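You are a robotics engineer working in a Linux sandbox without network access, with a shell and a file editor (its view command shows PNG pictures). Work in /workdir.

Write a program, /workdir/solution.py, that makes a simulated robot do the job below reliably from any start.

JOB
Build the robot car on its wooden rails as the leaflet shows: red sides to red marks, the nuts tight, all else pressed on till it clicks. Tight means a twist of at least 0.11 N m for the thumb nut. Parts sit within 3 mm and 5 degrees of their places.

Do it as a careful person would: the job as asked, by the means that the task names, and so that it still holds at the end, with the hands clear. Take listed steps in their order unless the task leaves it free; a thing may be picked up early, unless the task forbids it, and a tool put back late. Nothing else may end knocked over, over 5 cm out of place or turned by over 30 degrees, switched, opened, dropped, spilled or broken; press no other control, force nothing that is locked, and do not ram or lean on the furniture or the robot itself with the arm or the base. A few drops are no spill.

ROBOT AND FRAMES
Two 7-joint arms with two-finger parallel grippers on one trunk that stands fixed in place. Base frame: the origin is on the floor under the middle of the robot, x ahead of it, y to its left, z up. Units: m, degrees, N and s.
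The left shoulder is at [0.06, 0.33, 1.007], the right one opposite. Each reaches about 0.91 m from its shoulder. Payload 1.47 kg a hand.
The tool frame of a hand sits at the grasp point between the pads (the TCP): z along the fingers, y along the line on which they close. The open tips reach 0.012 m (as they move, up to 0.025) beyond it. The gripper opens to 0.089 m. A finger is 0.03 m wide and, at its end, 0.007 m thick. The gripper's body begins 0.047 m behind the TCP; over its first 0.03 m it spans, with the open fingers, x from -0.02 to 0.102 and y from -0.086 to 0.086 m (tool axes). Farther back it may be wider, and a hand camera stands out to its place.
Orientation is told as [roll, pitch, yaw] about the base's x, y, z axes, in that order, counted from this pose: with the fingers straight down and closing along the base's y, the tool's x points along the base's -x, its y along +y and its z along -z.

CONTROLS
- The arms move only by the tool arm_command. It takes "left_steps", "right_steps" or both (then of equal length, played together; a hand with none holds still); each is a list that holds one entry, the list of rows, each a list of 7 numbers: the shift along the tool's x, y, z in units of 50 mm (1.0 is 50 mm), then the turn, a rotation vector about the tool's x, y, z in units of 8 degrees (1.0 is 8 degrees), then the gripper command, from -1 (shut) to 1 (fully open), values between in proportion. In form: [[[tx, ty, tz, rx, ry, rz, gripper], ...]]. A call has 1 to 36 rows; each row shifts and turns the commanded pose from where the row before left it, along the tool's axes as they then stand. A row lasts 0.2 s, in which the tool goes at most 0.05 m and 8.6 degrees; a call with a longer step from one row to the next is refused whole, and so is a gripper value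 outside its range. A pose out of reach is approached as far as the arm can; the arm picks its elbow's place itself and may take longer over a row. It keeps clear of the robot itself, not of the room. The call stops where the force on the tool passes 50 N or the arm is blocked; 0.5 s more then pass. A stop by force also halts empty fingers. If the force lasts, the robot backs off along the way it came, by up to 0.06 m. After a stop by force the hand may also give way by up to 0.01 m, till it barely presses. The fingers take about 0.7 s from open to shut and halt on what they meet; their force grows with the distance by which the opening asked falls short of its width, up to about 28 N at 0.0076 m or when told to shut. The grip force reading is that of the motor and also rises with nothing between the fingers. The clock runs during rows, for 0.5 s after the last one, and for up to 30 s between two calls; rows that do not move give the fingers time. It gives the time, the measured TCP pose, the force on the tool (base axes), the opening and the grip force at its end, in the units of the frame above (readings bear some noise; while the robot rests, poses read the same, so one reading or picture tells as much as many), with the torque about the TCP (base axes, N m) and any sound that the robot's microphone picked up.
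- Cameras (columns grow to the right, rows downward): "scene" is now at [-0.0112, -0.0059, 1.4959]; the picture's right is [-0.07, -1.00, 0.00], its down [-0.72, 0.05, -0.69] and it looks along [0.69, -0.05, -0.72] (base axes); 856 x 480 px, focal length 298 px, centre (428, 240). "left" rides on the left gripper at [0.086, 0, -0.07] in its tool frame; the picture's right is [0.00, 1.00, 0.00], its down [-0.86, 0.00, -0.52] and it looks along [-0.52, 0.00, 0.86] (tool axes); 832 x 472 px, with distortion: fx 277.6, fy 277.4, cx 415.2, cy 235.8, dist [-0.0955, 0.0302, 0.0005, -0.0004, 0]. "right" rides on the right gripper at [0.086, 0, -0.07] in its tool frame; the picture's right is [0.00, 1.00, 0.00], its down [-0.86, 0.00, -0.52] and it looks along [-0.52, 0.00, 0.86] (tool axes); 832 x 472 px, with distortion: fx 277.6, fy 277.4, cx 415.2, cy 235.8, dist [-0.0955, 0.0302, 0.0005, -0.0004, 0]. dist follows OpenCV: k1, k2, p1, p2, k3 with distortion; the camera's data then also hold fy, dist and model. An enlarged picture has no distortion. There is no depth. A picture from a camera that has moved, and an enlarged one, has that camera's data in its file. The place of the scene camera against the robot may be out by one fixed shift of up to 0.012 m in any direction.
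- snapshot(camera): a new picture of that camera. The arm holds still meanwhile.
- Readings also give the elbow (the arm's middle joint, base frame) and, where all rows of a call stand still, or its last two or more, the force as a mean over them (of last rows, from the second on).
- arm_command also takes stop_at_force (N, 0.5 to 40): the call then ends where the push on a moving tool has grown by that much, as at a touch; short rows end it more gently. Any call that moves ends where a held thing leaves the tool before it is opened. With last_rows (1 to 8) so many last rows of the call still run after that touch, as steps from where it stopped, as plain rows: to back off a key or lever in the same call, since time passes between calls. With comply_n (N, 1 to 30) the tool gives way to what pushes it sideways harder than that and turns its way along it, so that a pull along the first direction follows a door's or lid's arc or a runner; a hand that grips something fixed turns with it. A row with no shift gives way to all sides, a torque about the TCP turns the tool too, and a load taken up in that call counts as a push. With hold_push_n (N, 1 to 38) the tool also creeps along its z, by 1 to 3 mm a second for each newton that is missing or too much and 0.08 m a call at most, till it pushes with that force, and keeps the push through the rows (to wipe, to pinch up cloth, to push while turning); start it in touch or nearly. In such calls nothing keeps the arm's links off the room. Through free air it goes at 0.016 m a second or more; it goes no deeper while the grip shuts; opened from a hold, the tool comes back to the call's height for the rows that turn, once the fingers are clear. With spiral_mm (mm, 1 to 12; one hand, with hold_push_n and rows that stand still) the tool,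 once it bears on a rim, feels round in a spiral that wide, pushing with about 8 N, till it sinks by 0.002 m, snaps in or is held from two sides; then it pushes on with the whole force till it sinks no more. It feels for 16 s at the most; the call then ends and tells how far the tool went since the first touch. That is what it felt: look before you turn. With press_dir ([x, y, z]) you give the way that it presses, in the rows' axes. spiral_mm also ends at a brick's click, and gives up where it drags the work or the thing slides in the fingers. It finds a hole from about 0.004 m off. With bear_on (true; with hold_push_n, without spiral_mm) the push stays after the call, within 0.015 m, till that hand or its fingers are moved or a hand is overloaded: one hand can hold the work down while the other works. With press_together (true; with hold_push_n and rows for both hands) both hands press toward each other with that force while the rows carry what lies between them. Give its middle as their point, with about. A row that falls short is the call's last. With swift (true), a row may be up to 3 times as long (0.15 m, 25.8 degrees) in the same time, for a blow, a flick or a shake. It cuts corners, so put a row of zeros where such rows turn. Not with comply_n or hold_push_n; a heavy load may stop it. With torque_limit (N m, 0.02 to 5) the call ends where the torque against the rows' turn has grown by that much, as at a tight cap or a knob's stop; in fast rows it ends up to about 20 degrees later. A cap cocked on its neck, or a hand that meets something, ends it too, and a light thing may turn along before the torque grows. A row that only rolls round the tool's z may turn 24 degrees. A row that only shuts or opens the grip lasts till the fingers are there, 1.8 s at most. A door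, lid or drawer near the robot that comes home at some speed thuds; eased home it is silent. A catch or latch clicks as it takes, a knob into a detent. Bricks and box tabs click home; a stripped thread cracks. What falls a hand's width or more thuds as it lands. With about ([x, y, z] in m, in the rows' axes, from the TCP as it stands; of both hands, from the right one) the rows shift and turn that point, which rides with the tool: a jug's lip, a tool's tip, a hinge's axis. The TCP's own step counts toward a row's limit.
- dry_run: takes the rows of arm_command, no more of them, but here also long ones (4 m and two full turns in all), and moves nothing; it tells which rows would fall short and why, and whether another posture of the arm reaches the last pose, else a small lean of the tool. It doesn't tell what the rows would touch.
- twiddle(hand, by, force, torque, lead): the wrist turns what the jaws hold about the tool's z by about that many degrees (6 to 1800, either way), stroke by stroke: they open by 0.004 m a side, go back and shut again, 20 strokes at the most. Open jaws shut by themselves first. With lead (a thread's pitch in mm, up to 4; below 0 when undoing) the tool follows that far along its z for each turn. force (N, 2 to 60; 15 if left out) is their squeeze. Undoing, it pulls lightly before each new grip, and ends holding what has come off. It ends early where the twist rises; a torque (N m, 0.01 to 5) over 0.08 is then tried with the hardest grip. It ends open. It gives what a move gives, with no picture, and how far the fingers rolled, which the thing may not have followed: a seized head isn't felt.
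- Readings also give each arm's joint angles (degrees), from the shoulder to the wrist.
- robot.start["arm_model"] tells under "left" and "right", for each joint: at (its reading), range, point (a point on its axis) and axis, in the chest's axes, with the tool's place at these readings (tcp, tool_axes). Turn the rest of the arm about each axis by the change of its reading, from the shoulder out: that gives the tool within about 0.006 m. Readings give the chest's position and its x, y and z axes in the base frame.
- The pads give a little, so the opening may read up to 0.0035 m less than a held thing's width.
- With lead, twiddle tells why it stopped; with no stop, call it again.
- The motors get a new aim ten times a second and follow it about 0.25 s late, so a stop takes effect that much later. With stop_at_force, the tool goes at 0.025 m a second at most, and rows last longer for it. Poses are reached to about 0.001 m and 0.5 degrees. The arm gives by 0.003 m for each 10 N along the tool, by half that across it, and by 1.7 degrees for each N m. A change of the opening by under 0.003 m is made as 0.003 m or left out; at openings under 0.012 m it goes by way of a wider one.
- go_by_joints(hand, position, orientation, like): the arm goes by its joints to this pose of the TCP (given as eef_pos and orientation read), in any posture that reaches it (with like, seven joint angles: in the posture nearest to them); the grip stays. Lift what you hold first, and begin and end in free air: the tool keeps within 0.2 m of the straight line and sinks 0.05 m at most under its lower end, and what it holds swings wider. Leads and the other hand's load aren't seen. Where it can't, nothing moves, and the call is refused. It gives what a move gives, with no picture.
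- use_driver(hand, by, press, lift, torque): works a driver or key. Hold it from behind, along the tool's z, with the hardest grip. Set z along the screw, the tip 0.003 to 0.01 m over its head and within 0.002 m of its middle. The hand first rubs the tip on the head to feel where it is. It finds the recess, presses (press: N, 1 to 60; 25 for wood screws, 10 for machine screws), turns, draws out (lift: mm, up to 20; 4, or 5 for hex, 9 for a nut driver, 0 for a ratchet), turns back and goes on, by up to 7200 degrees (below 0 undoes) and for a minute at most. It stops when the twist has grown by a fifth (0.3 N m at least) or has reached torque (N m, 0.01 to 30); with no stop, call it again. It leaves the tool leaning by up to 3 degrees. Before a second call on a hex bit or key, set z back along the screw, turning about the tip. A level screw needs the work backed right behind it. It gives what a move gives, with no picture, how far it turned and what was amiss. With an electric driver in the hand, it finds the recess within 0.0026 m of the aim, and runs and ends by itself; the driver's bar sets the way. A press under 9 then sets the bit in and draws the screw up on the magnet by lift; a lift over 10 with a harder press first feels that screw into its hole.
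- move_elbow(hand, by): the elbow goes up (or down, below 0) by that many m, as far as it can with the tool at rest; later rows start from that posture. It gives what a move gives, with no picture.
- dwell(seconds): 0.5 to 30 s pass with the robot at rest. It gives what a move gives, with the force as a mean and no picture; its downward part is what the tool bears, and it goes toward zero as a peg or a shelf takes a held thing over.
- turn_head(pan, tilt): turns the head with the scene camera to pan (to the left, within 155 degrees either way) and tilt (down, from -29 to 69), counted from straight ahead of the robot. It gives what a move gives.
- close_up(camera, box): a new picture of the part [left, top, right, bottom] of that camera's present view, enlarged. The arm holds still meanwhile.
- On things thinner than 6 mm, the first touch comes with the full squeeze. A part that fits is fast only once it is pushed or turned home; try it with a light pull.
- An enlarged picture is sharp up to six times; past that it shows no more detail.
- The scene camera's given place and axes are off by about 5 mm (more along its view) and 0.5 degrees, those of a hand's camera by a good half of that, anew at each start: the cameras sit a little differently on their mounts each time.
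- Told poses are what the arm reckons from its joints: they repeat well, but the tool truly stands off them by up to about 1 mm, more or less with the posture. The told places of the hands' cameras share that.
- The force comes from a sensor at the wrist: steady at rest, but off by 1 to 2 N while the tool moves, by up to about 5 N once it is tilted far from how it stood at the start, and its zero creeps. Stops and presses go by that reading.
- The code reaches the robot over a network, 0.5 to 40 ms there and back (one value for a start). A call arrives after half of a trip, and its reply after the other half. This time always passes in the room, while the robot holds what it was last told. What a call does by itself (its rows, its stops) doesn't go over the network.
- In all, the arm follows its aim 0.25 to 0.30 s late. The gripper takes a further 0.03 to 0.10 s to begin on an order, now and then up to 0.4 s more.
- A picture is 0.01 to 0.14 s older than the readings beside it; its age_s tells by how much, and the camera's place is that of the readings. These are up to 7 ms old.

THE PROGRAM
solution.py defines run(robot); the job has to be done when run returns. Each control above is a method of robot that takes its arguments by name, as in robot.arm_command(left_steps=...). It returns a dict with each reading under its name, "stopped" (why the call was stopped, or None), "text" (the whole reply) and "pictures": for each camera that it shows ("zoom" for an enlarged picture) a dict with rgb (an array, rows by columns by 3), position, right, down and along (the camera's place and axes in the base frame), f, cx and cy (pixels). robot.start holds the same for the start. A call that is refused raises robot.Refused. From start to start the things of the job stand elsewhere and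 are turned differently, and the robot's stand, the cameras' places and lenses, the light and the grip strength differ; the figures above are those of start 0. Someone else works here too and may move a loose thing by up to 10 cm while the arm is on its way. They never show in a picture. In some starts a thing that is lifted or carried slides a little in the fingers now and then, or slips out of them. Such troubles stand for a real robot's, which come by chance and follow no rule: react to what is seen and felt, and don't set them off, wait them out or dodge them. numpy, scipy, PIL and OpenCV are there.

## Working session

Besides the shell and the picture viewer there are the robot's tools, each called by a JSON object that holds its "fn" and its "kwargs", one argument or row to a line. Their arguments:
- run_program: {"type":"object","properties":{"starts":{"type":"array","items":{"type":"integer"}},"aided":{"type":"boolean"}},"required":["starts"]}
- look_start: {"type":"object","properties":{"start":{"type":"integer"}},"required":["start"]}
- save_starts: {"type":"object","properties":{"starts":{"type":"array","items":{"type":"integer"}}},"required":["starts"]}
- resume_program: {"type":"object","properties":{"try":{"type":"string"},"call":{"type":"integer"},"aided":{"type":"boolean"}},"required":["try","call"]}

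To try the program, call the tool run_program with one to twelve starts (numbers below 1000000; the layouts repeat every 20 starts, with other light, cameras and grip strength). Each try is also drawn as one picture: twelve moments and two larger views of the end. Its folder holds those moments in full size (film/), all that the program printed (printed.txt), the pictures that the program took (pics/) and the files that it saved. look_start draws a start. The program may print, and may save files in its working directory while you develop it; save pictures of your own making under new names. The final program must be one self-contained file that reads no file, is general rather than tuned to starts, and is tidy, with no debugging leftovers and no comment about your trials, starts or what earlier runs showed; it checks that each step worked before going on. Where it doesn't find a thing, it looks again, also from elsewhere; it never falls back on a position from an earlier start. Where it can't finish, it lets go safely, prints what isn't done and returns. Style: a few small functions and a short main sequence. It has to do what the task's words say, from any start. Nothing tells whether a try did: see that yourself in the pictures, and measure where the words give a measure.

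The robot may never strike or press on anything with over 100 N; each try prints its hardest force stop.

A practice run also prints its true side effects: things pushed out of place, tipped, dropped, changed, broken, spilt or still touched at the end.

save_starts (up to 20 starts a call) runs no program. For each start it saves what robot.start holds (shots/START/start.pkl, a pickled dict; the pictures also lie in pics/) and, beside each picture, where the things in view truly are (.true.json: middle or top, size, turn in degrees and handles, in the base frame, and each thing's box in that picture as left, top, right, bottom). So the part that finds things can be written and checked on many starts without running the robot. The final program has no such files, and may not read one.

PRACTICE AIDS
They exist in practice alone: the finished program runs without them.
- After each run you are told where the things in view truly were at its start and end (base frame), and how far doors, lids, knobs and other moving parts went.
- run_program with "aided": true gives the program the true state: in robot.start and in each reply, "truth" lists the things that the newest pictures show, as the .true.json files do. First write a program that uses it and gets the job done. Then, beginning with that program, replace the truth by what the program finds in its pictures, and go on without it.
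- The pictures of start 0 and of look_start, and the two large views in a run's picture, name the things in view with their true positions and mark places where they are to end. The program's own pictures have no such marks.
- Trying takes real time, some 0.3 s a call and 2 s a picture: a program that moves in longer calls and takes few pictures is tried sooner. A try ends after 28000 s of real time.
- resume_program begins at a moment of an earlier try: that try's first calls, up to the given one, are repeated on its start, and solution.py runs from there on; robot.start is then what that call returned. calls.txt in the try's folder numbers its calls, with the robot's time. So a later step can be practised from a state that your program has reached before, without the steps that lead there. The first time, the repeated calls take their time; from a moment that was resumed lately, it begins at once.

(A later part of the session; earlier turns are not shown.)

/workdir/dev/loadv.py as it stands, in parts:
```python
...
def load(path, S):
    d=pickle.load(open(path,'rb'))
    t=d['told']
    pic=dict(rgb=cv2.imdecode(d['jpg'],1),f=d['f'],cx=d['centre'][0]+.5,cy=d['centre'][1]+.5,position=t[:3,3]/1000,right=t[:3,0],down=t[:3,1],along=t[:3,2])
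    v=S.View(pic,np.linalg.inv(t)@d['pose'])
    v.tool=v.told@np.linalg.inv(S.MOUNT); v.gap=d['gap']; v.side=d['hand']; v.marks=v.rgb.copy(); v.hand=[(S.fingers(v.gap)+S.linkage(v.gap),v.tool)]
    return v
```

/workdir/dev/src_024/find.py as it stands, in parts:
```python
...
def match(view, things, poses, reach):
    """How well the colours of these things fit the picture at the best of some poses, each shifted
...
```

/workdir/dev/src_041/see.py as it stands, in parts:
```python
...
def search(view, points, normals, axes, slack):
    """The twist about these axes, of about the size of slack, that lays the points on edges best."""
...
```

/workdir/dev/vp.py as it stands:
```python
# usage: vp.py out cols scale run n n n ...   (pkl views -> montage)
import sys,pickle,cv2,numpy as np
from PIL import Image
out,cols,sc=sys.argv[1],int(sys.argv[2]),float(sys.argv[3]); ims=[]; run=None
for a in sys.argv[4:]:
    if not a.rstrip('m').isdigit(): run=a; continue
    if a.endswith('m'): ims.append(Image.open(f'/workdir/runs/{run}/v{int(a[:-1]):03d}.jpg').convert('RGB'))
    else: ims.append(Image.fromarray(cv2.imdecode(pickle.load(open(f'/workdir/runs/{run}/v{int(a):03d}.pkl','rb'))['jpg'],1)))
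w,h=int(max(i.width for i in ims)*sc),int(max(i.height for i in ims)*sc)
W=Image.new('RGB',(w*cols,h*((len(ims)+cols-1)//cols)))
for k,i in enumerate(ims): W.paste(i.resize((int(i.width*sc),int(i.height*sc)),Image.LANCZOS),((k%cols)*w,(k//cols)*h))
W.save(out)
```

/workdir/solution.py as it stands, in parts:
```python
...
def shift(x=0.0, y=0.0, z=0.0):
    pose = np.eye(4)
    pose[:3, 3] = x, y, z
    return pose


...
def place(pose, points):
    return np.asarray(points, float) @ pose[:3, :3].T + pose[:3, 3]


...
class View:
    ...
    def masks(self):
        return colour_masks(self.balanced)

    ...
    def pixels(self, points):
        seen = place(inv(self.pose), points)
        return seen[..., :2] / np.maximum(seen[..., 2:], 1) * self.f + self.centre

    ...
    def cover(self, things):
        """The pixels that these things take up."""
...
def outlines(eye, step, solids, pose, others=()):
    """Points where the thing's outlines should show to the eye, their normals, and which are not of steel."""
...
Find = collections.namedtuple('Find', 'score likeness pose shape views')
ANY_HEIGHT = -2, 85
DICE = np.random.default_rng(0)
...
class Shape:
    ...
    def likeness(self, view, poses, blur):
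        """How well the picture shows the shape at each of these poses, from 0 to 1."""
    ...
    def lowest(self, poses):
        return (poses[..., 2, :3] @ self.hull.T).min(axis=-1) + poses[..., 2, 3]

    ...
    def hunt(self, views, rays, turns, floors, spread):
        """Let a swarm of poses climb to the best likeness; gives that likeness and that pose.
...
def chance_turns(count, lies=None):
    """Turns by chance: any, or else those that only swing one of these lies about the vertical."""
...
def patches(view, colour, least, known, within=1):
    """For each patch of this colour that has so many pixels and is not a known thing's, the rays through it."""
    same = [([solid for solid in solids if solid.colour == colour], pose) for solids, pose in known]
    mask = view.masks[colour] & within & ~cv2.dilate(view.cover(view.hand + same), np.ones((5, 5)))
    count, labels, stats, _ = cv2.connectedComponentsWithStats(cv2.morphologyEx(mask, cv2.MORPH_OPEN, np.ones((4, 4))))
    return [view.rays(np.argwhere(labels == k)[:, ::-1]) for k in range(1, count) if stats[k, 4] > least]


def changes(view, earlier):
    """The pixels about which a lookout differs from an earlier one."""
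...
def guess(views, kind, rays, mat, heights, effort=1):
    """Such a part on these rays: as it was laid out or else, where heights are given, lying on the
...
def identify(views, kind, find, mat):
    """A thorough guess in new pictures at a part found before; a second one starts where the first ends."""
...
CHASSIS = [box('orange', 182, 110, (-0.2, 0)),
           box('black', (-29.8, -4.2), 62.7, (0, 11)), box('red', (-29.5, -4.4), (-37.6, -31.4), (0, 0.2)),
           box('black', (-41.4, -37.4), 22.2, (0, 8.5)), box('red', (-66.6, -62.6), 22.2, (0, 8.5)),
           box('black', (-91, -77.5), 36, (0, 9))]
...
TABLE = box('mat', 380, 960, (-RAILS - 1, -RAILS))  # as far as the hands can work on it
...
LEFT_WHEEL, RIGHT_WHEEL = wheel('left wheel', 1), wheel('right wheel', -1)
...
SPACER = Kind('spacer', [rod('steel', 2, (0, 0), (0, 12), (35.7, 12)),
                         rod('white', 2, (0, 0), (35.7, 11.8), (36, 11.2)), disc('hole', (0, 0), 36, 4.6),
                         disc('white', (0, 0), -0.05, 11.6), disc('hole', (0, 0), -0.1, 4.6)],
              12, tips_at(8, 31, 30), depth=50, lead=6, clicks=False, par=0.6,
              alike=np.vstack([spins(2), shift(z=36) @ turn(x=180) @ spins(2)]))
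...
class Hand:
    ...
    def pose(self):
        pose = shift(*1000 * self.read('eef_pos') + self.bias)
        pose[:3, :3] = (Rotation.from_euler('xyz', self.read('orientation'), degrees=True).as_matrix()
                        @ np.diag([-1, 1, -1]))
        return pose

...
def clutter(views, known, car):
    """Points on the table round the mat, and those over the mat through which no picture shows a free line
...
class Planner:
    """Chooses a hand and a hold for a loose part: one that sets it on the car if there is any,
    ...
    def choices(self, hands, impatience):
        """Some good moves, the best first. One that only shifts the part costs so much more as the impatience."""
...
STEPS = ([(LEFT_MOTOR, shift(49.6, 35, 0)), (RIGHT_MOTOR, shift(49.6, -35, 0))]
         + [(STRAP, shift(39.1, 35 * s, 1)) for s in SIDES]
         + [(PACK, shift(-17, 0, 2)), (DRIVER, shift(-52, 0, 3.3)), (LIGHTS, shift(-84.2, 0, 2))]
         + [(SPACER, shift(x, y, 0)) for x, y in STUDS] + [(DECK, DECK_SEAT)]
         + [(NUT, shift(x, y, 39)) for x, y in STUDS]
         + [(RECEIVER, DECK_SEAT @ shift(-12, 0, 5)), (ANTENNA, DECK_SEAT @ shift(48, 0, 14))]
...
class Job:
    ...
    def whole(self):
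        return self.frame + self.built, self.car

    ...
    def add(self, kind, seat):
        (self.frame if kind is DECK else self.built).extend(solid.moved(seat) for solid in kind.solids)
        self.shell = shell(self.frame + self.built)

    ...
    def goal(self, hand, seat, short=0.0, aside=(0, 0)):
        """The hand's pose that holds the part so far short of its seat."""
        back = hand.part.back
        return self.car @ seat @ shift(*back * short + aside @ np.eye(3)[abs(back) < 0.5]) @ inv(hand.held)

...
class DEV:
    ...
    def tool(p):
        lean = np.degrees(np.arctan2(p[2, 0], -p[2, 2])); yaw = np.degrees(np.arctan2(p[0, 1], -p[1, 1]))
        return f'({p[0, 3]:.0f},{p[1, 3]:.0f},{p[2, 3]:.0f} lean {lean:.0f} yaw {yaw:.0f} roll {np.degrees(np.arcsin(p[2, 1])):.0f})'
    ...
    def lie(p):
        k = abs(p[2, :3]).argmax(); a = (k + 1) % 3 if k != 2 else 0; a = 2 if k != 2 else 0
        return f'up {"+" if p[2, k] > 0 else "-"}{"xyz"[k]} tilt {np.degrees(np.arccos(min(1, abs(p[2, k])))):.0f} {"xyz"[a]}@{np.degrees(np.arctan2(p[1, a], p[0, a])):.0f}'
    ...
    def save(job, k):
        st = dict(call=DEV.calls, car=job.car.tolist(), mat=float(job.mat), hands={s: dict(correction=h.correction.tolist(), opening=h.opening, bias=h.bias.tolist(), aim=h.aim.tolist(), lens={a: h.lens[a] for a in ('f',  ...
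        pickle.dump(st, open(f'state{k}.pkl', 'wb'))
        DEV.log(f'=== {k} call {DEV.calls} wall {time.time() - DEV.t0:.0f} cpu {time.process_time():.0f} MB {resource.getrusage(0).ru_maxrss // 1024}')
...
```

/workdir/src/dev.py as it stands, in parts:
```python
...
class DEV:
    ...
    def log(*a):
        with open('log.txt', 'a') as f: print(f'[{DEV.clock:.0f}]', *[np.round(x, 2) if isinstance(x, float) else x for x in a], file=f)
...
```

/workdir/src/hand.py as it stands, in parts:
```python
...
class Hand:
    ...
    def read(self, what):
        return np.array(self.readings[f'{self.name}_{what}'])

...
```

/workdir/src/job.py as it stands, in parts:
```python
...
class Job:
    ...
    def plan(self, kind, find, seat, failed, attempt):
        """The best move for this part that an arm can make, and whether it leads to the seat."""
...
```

```bash
cd /workdir && cat > dev/slips.py <<'E'
import re,glob,sys,numpy as np
seen=set(); rows=[]
for d in sorted(glob.glob('/workdir/runs/0[2-9]*')):
    try: L=open(d+'/log.txt').read().splitlines()
    except OSError: continue
    step=None; plan=None; t0=0
    for l in L:
        m=re.search(r'=== (\d+)',l)
        if m: step=int(m.group(1))
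        m=re.search(r'plan \w+ .*? at \((-?\d+),(-?\d+),(-?\d+).*\((-?\d+),(-?\d+),(-?\d+) lean',l)
        if m: plan=np.array(list(map(int,m.groups())),float).reshape(2,3)
        if 'gripped' in l: t0=int(re.match(r'\[(\d+)',l).group(1))
        if 'held thing left' in l and plan is not None and 'gap 0.0' not in l.replace('gap 0.0 in','') or ('held thing' in l and plan is not None):
            m=re.search(r'\} \[([-\d. ]+)\] F',l)
            p=np.array(list(map(float,m.group(1).split())))
            a,b=np.linalg.norm((p-plan[0])[:2]),np.linalg.norm((p-plan[1])[:2])
            print(d[-11:],'step',step,'dt',int(re.match(r'\[(\d+)',l).group(1))-t0,'from pick %.0f up %.0f'%(a,p[2]-plan[0][2]),'to goal %.0f up %.0f'%(b,p[2]-plan[1][2]), re.search(r'\{.*?\}',l).group(0))
E
python3 dev/slips.py; python3 dev/vp.py /tmp/a.png 3 0.55 045_start76 216 217 218 252 254 255 271 272 269 2>&1 | tail -1
```

```text
/029_start4 step 4 dt 2 from pick 0 up 25 to goal 219 up -10 {}
030_start29 step 15 dt 3 from pick 39 up 98 to goal 240 up 26 {}
030_start33 step 4 dt 3 from pick 44 up 97 to goal 176 up 62 {}
031_start41 step 7 dt 3 from pick 1 up 92 to goal 171 up 60 {}
031_start41 step 10 dt 1 from pick 2 up 64 to goal 112 up 72 {}
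031_start42 step 13 dt 5 from pick 233 up 98 to goal 1 up 25 {}
032_start46 step 9 dt 2 from pick 12 up 63 to goal 77 up 98 {}
032_start46 step 9 dt 2 from pick 16 up 64 to goal 95 up 98 {}
032_start46 step 15 dt 4 from pick 191 up 87 to goal 0 up 87 {}
032_start46 step 17 dt 40 from pick 1 up 119 to goal 240 up 13 {}
032_start47 step 3 dt 3 from pick 30 up 98 to goal 210 up 64 {}
032_start47 step 3 dt 4 from pick 57 up 50 to goal 0 up 50 {}
032_start47 step 4 dt 4 from pick 52 up 107 to goal 55 up 133 {}
032_start48 step 9 dt 3 from pick 75 up 64 to goal 50 up 100 {}
032_start49 step 12 dt 4 from pick 179 up 98 to goal 141 up 25 {}
036_start56 step 14 dt 5 from pick 262 up 96 to goal 97 up 25 {}
036_start56 step 17 dt 39 from pick 1 up 56 to goal 228 up -27 {}
041_start59 step 3 dt 4 from pick 49 up 97 to goal 126 up 63 {}
041_start59 step 11 dt 5 from pick 77 up 25 to goal 1 up 36 {}
041_start63 step 12 dt 280 from pick 372 up 80 to goal 7 up 7 {}
041_start63 step 14 dt 234 from pick 324 up 80 to goal 7 up 8 {}
041_start63 step 14 dt 246 from pick 324 up 80 to goal 7 up 8 {}
041_start63 step 14 dt 258 from pick 323 up 80 to goal 6 up 8 {}
041_start64 step 16 dt 4 from pick 150 up 97 to goal 171 up 23 {}
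042_start65 step 15 dt 282 from pick 272 up 78 to goal 10 up 7 {}
042_start67 step 3 dt 5 from pick 229 up 99 to goal 11 up 64 {}
042_start68 step 0 dt 3 from pick 11 up 97 to goal 166 up 64 {}
042_start68 step 13 dt 4 from pick 80 up 98 to goal 214 up 27 {}
045_start72 step 9 dt 3 from pick 21 up 97 to goal 79 up 63 {}
045_start72 step 11 dt 3 from pick 49 up 83 to goal 246 up 26 {}
045_start73 step 1 dt 7 from pick 17 up 86 to goal 1 up 91 {}
045_start73 step 7 dt 3 from pick 49 up 97 to goal 190 up 63 {}
045_start73 step 9 dt 1 from pick 1 up 72 to goal 106 up 71 {}
045_start73 step 9 dt 0 from pick 1 up 72 to goal 95 up 77 {}
045_start77 step 12 dt 3 from pick 20 up 97 to goal 299 up 26 {}
045_start78 step 0 dt 5 from pick 158 up 97 to goal 20 up 64 {}
045_start78 step 1 dt 1 from pick 1 up 16 to goal 177 up -17 {'stop_at_force': 12}
045_start78 step 16 dt 3 from pick 19 up 98 to goal 295 up 24 {}
```

View /tmp/a.png

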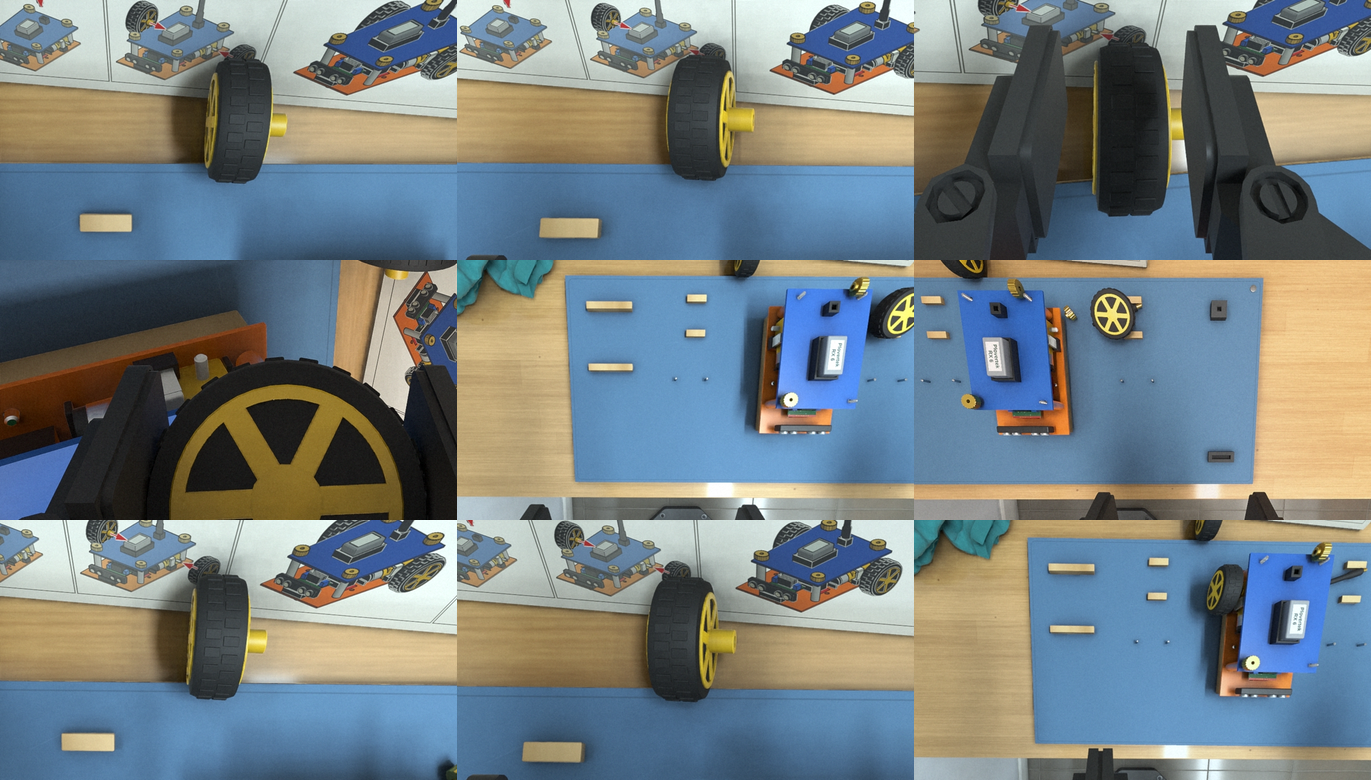

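```bash
cd /workdir && python3 dev/vp.py /tmp/a.png 3 0.55 045_start73 102 103 104 105 109 111 114 118 119 2>&1 | tail -1; grep -B3 -A3 "held thing" runs/042_start65/log.txt | cut -c1-220
```

```text
[1759]   tightness [-0.01  0.14  0.14  0.21  0.15  0.18  0.19  0.    0.06  0.12  0.07  0.16  0.15  0.08  0.08  0.08  0.04  0.1   0.17  0.21  0.15  0.13  0.1   0.03  0.07  0.11  0.17  0.17] 0.19
[1770]   stroke [-0.04] [ 6.8 -2.9  0.1] 17.3 [ 4.95 -6.74  0.79]
[1781]   stroke [0.17] [ 2.2 -3.3 -0.4] 18.5 [ 1.55 -3.94 -0.21]
[1794]     r {} [ 676.7  -106.54  860.  ] F [-0.5  0.4 -0.5] T [-0.09 -0.12 -0.01] gap 0.0 in row 28 (right hand): the held thing left the tool; the commanded {}
[1794]   stroke [-0.01] [-0.5  0.4 -0.5] 0.0 [0. 0. 0.]
[1798]   check 138 [-1.05  0.5   2.08 -0.05 -0.22 -0.02] 0.77 car [716.29 -57.73 783.04   0.11   0.01  -0.64] 0.7
[1798] === 16 call 1110 wall 2446 cpu 128 MB 540
```

View /tmp/a.png

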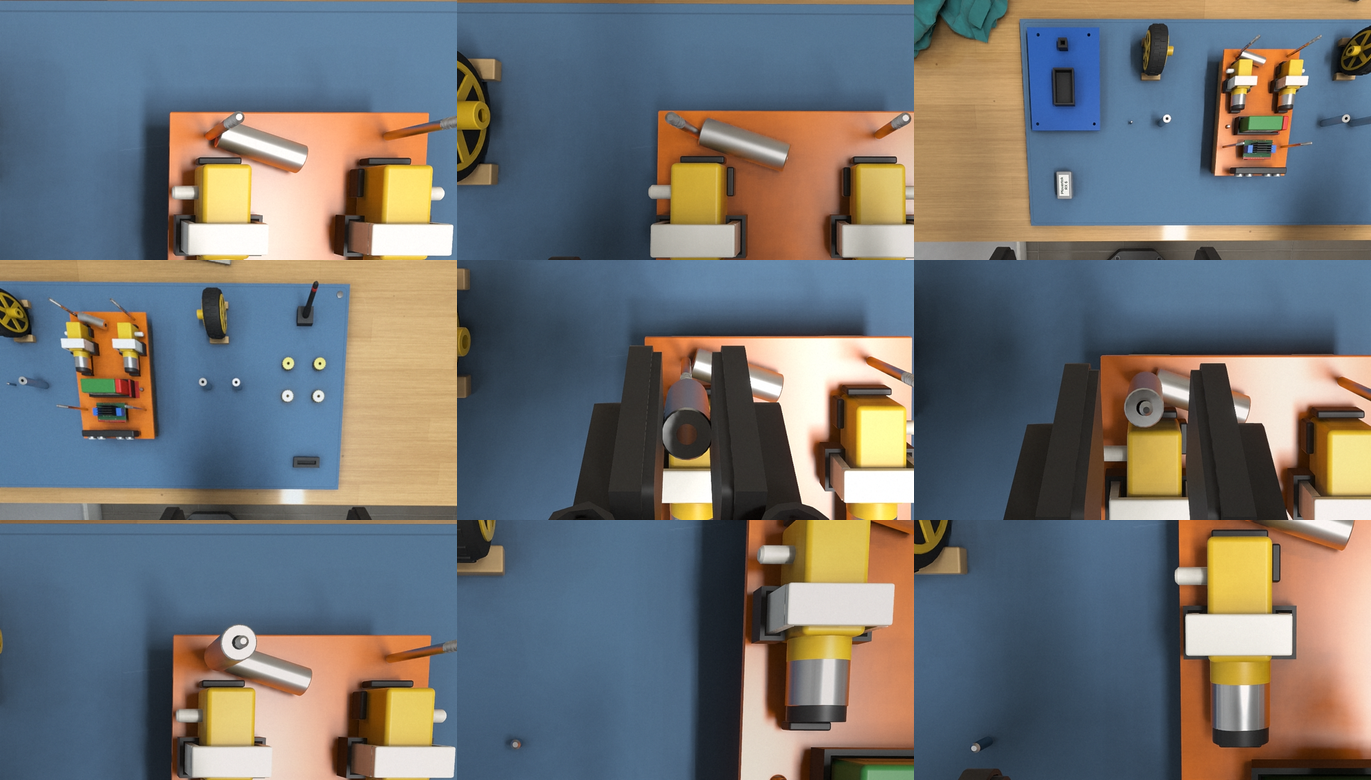

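```bash
cd /workdir && cat > dev/drift.py <<'E'
import re,sys,glob,numpy as np
for d in sorted(glob.glob(f'/workdir/runs/{sys.argv[1]}*')):
    for step in open(d+'/log.txt').read().split('=== ')[1:]:
      if 'screw ' in step:
        head,blk=step.rsplit('screw ',1); out=[]
        for l in blk.splitlines():
            if ' stroke' in l:
                v=re.findall(r'\[([-\d. ]+)\]',l); n=len(v[1].split()); off=np.array(v[-1].split(),float); f=np.array(v[-2].split(),float)
                out.append((n,np.linalg.norm(off),np.linalg.norm(f)))
        o=np.array(out); print(d[-2:],step[:2],re.findall(r'plan (\w+)',head)[-1][0],blk.split()[1],'fast max %.1f'%o[:-5,1].max(),'F %.0f'%o[:-5,2].max(),'| last five off',o[-5:,1].round(1),'F',o[-5:,2].round(), 'LEFT'*blk.count('held thing'))
E
python3 dev/drift.py 042; python3 dev/drift.py 041; awk '/=== 15 /,/=== 16 /' runs/042_start65/log.txt | grep -E "screw|stroke" | cut -c1-60,150-260 | tail -12
```

```text
65 12 r 56 fast max 2.3 F 7 | last five off [0.7 1.  0.9 1.1 0.8] F [3. 1. 2. 1. 2.] 
65 13 r 64 fast max 2.9 F 5 | last five off [1.2 0.7 1.8 1.6 0.9] F [4. 1. 3. 4. 3.] 
65 14 r 64 fast max 1.7 F 5 | last five off [1.1 0.9 0.7 1.1 1. ] F [1. 0. 0. 1. 2.] 
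65 15 r 64 fast max 1.5 F 6 | last five off [1.9 0.7 8.4 4.2 0. ] F [3. 1. 7. 4. 1.] LEFT
67 12 r 56 fast max 4.2 F 5 | last five off [0.6 0.8 1.1 1.8 2.3] F [3. 2. 2. 2. 3.] 
67 13 r 64 fast max 1.8 F 4 | last five off [0.3 0.6 2.8 0.5 0.7] F [3. 2. 2. 3. 2.] 
67 14 r 64 fast max 1.8 F 4 | last five off [1.2 0.5 0.6 1.1 0.8] F [2. 1. 2. 2. 2.] 
67 15 r 64 fast max 1.7 F 5 | last five off [1.3 0.8 1.1 0.5 0.8] F [3. 2. 3. 2. 1.] 
68 12 r 56 fast max 2.6 F 8 | last five off [0.8 1.1 1.1 0.6 1.1] F [2. 1. 2. 1. 2.] 
68 13 r 64 fast max 1.6 F 4 | last five off [1.6 1.3 0.4 0.9 0.8] F [2. 1. 3. 2. 2.] 
68 14 r 64 fast max 2.1 F 5 | last five off [0.9 1.  2.1 1.  1.1] F [2. 2. 2. 2. 1.] 
68 15 r 64 fast max 1.9 F 5 | last five off [0.9 0.5 1.  1.2 2. ] F [3. 1. 3. 6. 3.] 
69 12 r 56 fast max 2.0 F 6 | last five off [0.5 0.8 1.1 0.7 0.2] F [4. 2. 4. 4. 4.] 
69 13 r 48 fast max 1.5 F 5 | last five off [1.5 0.4 1.7 1.1 2.6] F [4. 1. 3. 4. 4.] 
69 14 r 64 fast max 1.6 F 4 | last five off [0.6 0.8 0.6 1.2 0.5] F [2. 2. 3. 2. 2.] 
69 15 r 64 fast max 1.7 F 4 | last five off [ 1.6  0.4  2.8 11.6  5.7] F [ 4.  2.  5. 12.  8.] 
70 12 r 56 fast max 2.0 F 8 | last five off [1.  0.8 0.4 0.7 0.8] F [3. 2. 1. 2. 1.] 
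70 13 r 64 fast max 1.3 F 5 | last five off [0.2 0.6 0.7 0.6 0.4] F [2. 2. 1. 2. 2.] 
70 14 r 64 fast max 1.4 F 6 | last five off [1.4 1.1 0.9 1.7 1.1] F [4. 3. 5. 3. 3.] 
70 15 r 64 fast max 1.9 F 8 | last five off [1.  1.2 0.8 0.5 1.1] F [6. 2. 3. 5. 2.] 
62 12 r 56 fast max 1.5 F 6 | last five off [0.4 0.6 1.1 1.1 0.8] F [2. 2. 2. 1. 2.] 
62 13 r 48 fast max 1.2 F 5 | last five off [0.6 0.7 0.9 0.7 0.7] F [1. 2. 4. 1. 2.] 
62 14 r 64 fast max 1.1 F 7 | last five off [0.7 0.7 1.1 0.6 0.6] F [5. 2. 5. 5. 5.] 
62 15 r 64 fast max 1.9 F 8 | last five off [2.2 1.  1.  1.8 1. ] F [5. 2. 7. 7. 5.] 
63 12 r 56 fast max 1.9 F 5 | last five off [0.3 1.4 1.6 0.5 0. ] F [2. 0. 3. 1. 2.] LEFT
63 13 r 64 fast max 2.0 F 5 | last five off [1.2 1.4 0.7 0.6 0.6] F [3. 0. 2. 1. 1.] 
63 14 r 64 fast max 1.6 F 3 | last five off [1.4 0.4 0.  0.  0. ] F [3. 0. 1. 1. 0.] LEFTLEFTLEFT
63 15 r 64 fast max 1.4 F 7 | last five off [0.8 0.7 1.4 2.8 2.6] F [3. 1. 3. 3. 4.] 
64 12 r 56 fast max 1.6 F 7 | last five off [0.7 0.9 0.5 0.4 0.5] F [1. 2. 3. 3. 2.] 
64 13 r 48 fast max 1.5 F 4 | last five off [0.7 0.5 1.3 0.6 0.3] F [2. 2. 2. 2. 4.] 
64 14 r 64 fast max 1.4 F 6 | last five off [1.  1.4 0.4 0.5 0.6] F [3. 2. 1. 4. 4.] 
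64 15 r 64 fast max 1.4 F 5 | last five off [0.6 0.7 0.6 1.  1.1] F [0. 1. 2. 0. 4.] 
[1652]   stroke [-0.01] [ 4.   4.2 -0.6] 18.5 [-0.15  0.26  
[1661]   stroke [-0.06] [ 3.4  3.5 -0.5] 18.7 [0.25 0.16 0.1
[1670]   stroke [-0.04] [ 3.7  2.5 -0.5] 18.7 [ 0.25  0.56 -
[1678]   stroke [-0.05] [1.2 0.9 2.4] 18.7 [0.75 0.16 0.99]
[1687]   stroke [-0.03] [ 0.2  1.9 -0.4] 18.5 [0.25 0.56 0.4
[1695]   stroke [-0.03] [ 5.   3.  -0.3] 18.7 [0.05 0.46 0.0
[1704]   stroke [0.11] [0.7 1.4 0. ] 18.7 [ 0.45 -0.24  0.09
[1731]   stroke [-0.07  0.05  0.06  0.14  0.09  0.12  0.11 - 0.05 -0.01  0.01  0.09  0.13  0.14] [ 0.7 -3.1  0.6] 18.7 [-0.55 -1.84  0.29]
[1759]   stroke [-0.06 -0.09 -0.08 -0.07 -0.06 -0.06 -0.08 --0.05 -0.04 -0.06 -0.02 -0.04 -0.03] [-0.4  0.6 -0.3] 26.7 [0.15 0.66 0.09]
[1770]   stroke [-0.04] [ 6.8 -2.9  0.1] 17.3 [ 4.95 -6.74  
[1781]   stroke [0.17] [ 2.2 -3.3 -0.4] 18.5 [ 1.55 -3.94 -0
[1794]   stroke [-0.01] [-0.5  0.4 -0.5] 0.0 [0. 0. 0.]
```

```bash
cd /workdir && cat dev/loadv.py; cat > /tmp/t3.py <<'E'
import sys,types; sys.path.insert(0,'/workdir/dev'); sys.path.insert(0,'/workdir')
import solution as S
from solution import *
from loadv import load
run='/workdir/runs/045_start76'; st=pickle.load(open(run+'/state18.pkl','rb')); mat=st['mat']; print(mat)
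V=lambda n: load(f'{run}/v{n:03d}.pkl',S)
kind=LEFT_WHEEL; out=[]
for ns in (216,217),(271,272):
    views=[V(n) for n in ns]
    for floors in (-1.5,1.5),(-8,1.5):
        eye=views[0].pose[:3,3]; rays=np.array([(eye,np.array([888,22,779])+m) for m in DICE.normal(0,3,(200,3))])
        l,p=kind.hunt(views,rays,chance_turns(1500,kind.lies),mat+np.array(floors),[7,7,2,0,0,20])
        print(ns,floors,round(l,2),place(p,kind.centre),DEV.lie(p),[round(float(kind.likeness(v,p[None],.74)[0]),2) for v in views])
    for v in views:
        im=v.rgb.copy()
        for u,w in v.pixels(outlines(v.pose[:3,3],1,kind.solids,p)[0]): cv2.circle(im,(int(u),int(w)),1,(255,0,255),-1)
        out.append(np.hstack([im,np.dstack([v.masks['black']*255,v.masks['yellow']*255,v.masks['spokes']*0])]))
Image.fromarray(np.vstack(out[:3])).resize((1248,1062)).save('/tmp/a.png')
E
python3 /tmp/t3.py
```

```text
import pickle, cv2, numpy as np, sys
sys.path.insert(0,'/workdir')
def load(path, S):
    d=pickle.load(open(path,'rb'))
    t=d['told']
    pic=dict(rgb=cv2.imdecode(d['jpg'],1),f=d['f'],cx=d['centre'][0]+.5,cy=d['centre'][1]+.5,position=t[:3,3]/1000,right=t[:3,0],down=t[:3,1],along=t[:3,2])
    v=S.View(pic,np.linalg.inv(t)@d['pose'])
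    v.tool=v.told@np.linalg.inv(S.MOUNT); v.gap=d['gap']; v.side=d['hand']; v.marks=v.rgb.copy(); v.hand=[(S.fingers(v.gap)+S.linkage(v.gap),v.tool)]
    return v
749.8996704696096
(216, 217) (-1.5, 1.5) 0.33 [886.26  24.23 779.45] up +z tilt 0 x@-4 [0.14, 0.52]
(216, 217) (-8, 1.5) 0.45 [886.97  24.78 773.74] up +z tilt 0 x@-2 [0.32, 0.58]
(271, 272) (-1.5, 1.5) 0.31 [884.42  14.86 779.47] up -x tilt 0 z@-3 [0.1, 0.52]
(271, 272) (-8, 1.5) 0.48 [885.59  16.49 772.95] up +z tilt 0 x@-4 [0.47, 0.49]
```

View /tmp/a.png

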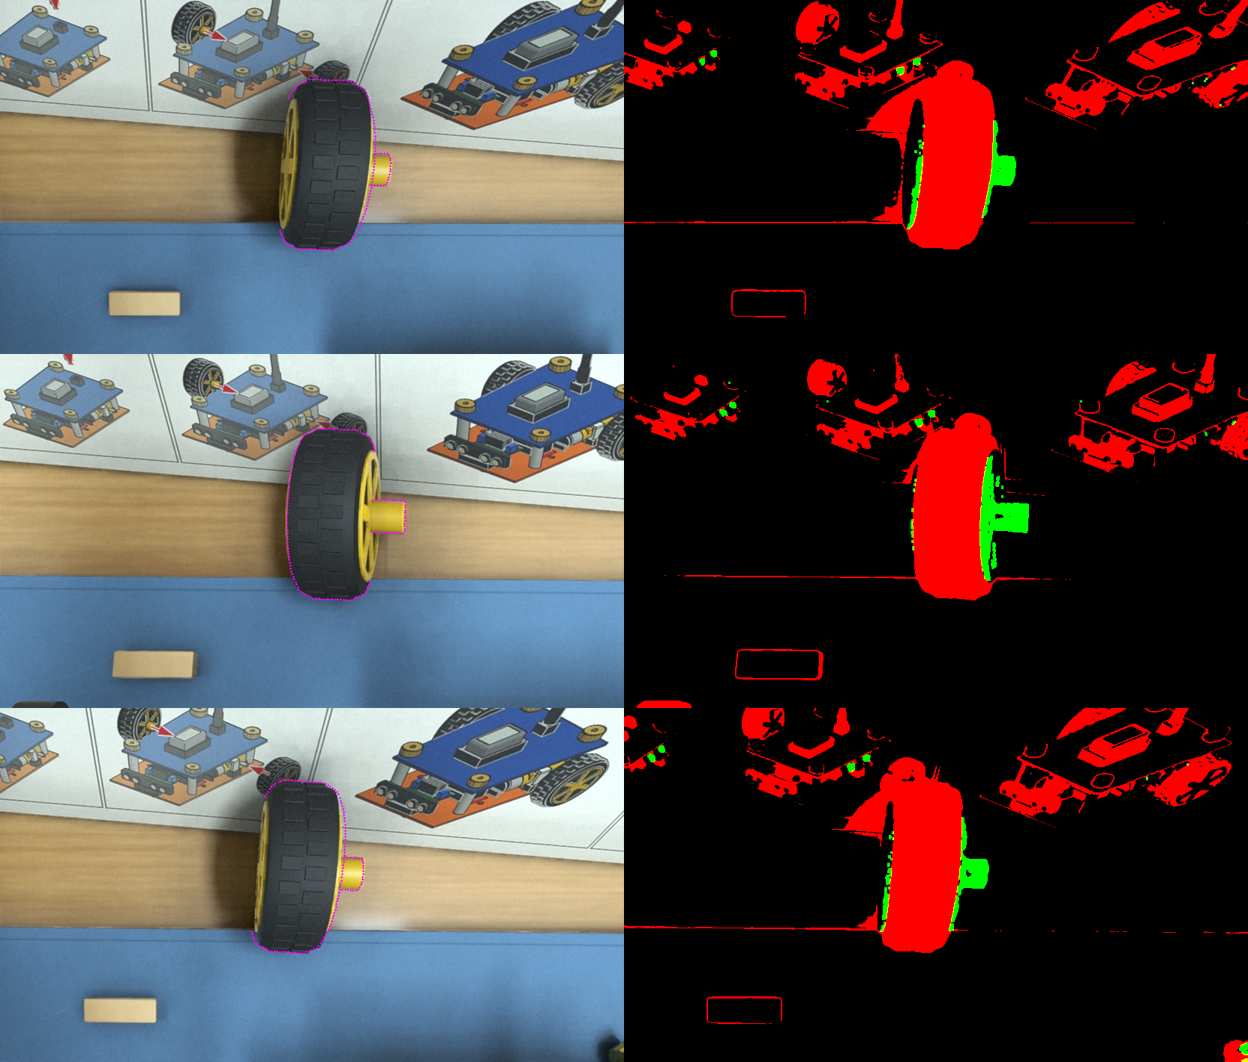

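```bash
cd /workdir && cat > /tmp/t4.py <<'E'
import sys,types; sys.path.insert(0,'/workdir/dev'); sys.path.insert(0,'/workdir')
import solution as S
from solution import *
from loadv import load
from t_graph import hands
run='/workdir/runs/045_start76'; st=pickle.load(open(run+'/state18.pkl','rb')); mat=st['mat']
V=lambda n: load(f'{run}/v{n:03d}.pkl',S)
kind=LEFT_WHEEL
for ns in (216,217),(223,224),(271,272),(277,278):
    views=[V(n) for n in ns]
    eye=views[0].pose[:3,3]; rays=np.array([(eye,np.array([888,22,775])+m) for m in DICE.normal(0,3,(200,3))])
    l,p=kind.hunt(views,rays,chance_turns(1500,kind.lies),mat+np.array([-18,1.5]),[7,7,3,0,0,20]); print(ns,round(l,2),kind.lowest(p)-mat, kind.lowest(p))
run='/workdir/runs/045_start73'; st=pickle.load(open(run+'/state7.pkl','rb'))
job=Job.__new__(Job); job.car=np.array(st['car']); job.mat=st['mat']; job.frame=list(CHASSIS); job.built=[]
for k,s in STEPS[:7]: job.add(k,s)
first=[V(95),V(96)]; job.views=[V(104),V(105)]
for v in first+job.views: v.car=job.car
kind=SPACER; least=max(40, np.prod(np.sort(kind.size)[:2]) / 6); true=np.array([793,-38,789]); ims=[]
for view,earlier in zip(job.views,first):
    ch=changes(view,earlier); print('true px',view.pixels(true))
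    for rays in patches(view,kind.colour,least,[job.whole],view.cover([([TABLE],job.car)])&ch):
        px=view.pixels(rays[:,1]).mean(axis=0); f=guess([view],kind,rays,job.mat,ANY_HEIGHT); print('  ',px.round(),len(rays),round(f.score,2),place(f.pose,kind.centre).round(),DEV.lie(f.pose))
    u,w=view.pixels(true).astype(int); sl=np.s_[max(0,w-60):max(0,w-60)+120,u-80:u+80]
    same=view.cover([([s for s in job.whole[0] if s.colour=='white'],job.car)])
    ims.append(np.hstack([view.rgb[sl],np.dstack([view.masks['white']*255,ch*120,same*255])[sl]]))
Image.fromarray(np.vstack(ims)).resize((960,720)).save('/tmp/a.png')
views=[V(102),V(103)]
f=identify(views,kind,Find(0,0,shift(*true-kind.centre),kind,views[:1]),job.mat); print(f.likeness,place(f.pose,kind.centre),DEV.lie(f.pose))
pts=clutter(job.views+views,[job.whole,(f.shape.solids,f.pose)],job.car)
P=Planner(kind,f.pose,job.car@STEPS[7][1],job.mat,place(job.car,job.shell),pts,[])
for m in list(P.choices(hands,0))[:4]: print(m.hand.name,round(m.cost,2),round(m.width),DEV.tool(m.pose@m.grasp),DEV.tool(m.goal@m.grasp))
E
python3 /tmp/t4.py
```

```text
(216, 217) 0.44 -7.625191102142026 742.2744793674676
(223, 224) 0.43 -7.6029170942618975 742.2967533753477
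(271, 272) 0.48 -10.234007735941873 739.6656627336678
(277, 278) 0.45 -8.666921303650497 741.2327491659591
true px [615.99 107.72]
   [618. 105.] 497 0.53 [810. -60. 755.] up -y tilt 0 z@72
true px [170.44 110.98]
   [405.   3.] 214 0.57 [ 897. -212.  755.] up -y tilt 0 z@81
   [163. 108.] 479 0.46 [811. -10. 755.] up -x tilt 0 z@-104
0.6994304285136941 [795.08 -36.38 788.5 ] up -y tilt 5 z@72
```

View /tmp/a.png

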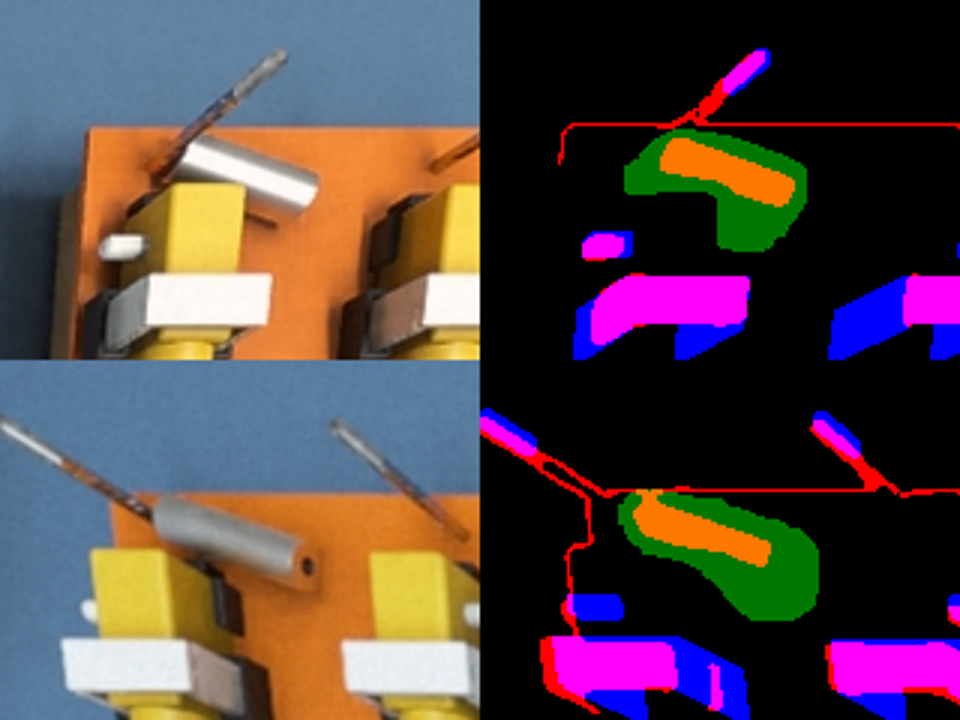

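```bash
cd /workdir; ls; wc -l src/*; cat build.py
```

```text
build.py
dev
pics
runs
shots
solution.py
src
start0
   85 src/dev.py
   22 src/find.py
  174 src/geom.py
  168 src/hand.py
  145 src/hunt.py
  500 src/job.py
  117 src/kit.py
  213 src/plan.py
  178 src/see.py
 1602 total
import sys,re
final='final' in sys.argv
names=['geom','see','find','hunt','kit','hand','plan','job']
extra=[a for a in sys.argv[1:] if a!='final']
src=''.join(open(f'src/{n}.py').read() for n in names)
if final: src=''.join(l for l in src.splitlines(True) if not l.rstrip().endswith('# dev'))
else: src+='\n\n'+open('src/dev.py').read()+''.join('\n\n'+open(e).read() for e in extra)
open('solution.py','w').write(src)
compile(src,'solution.py','exec')
```

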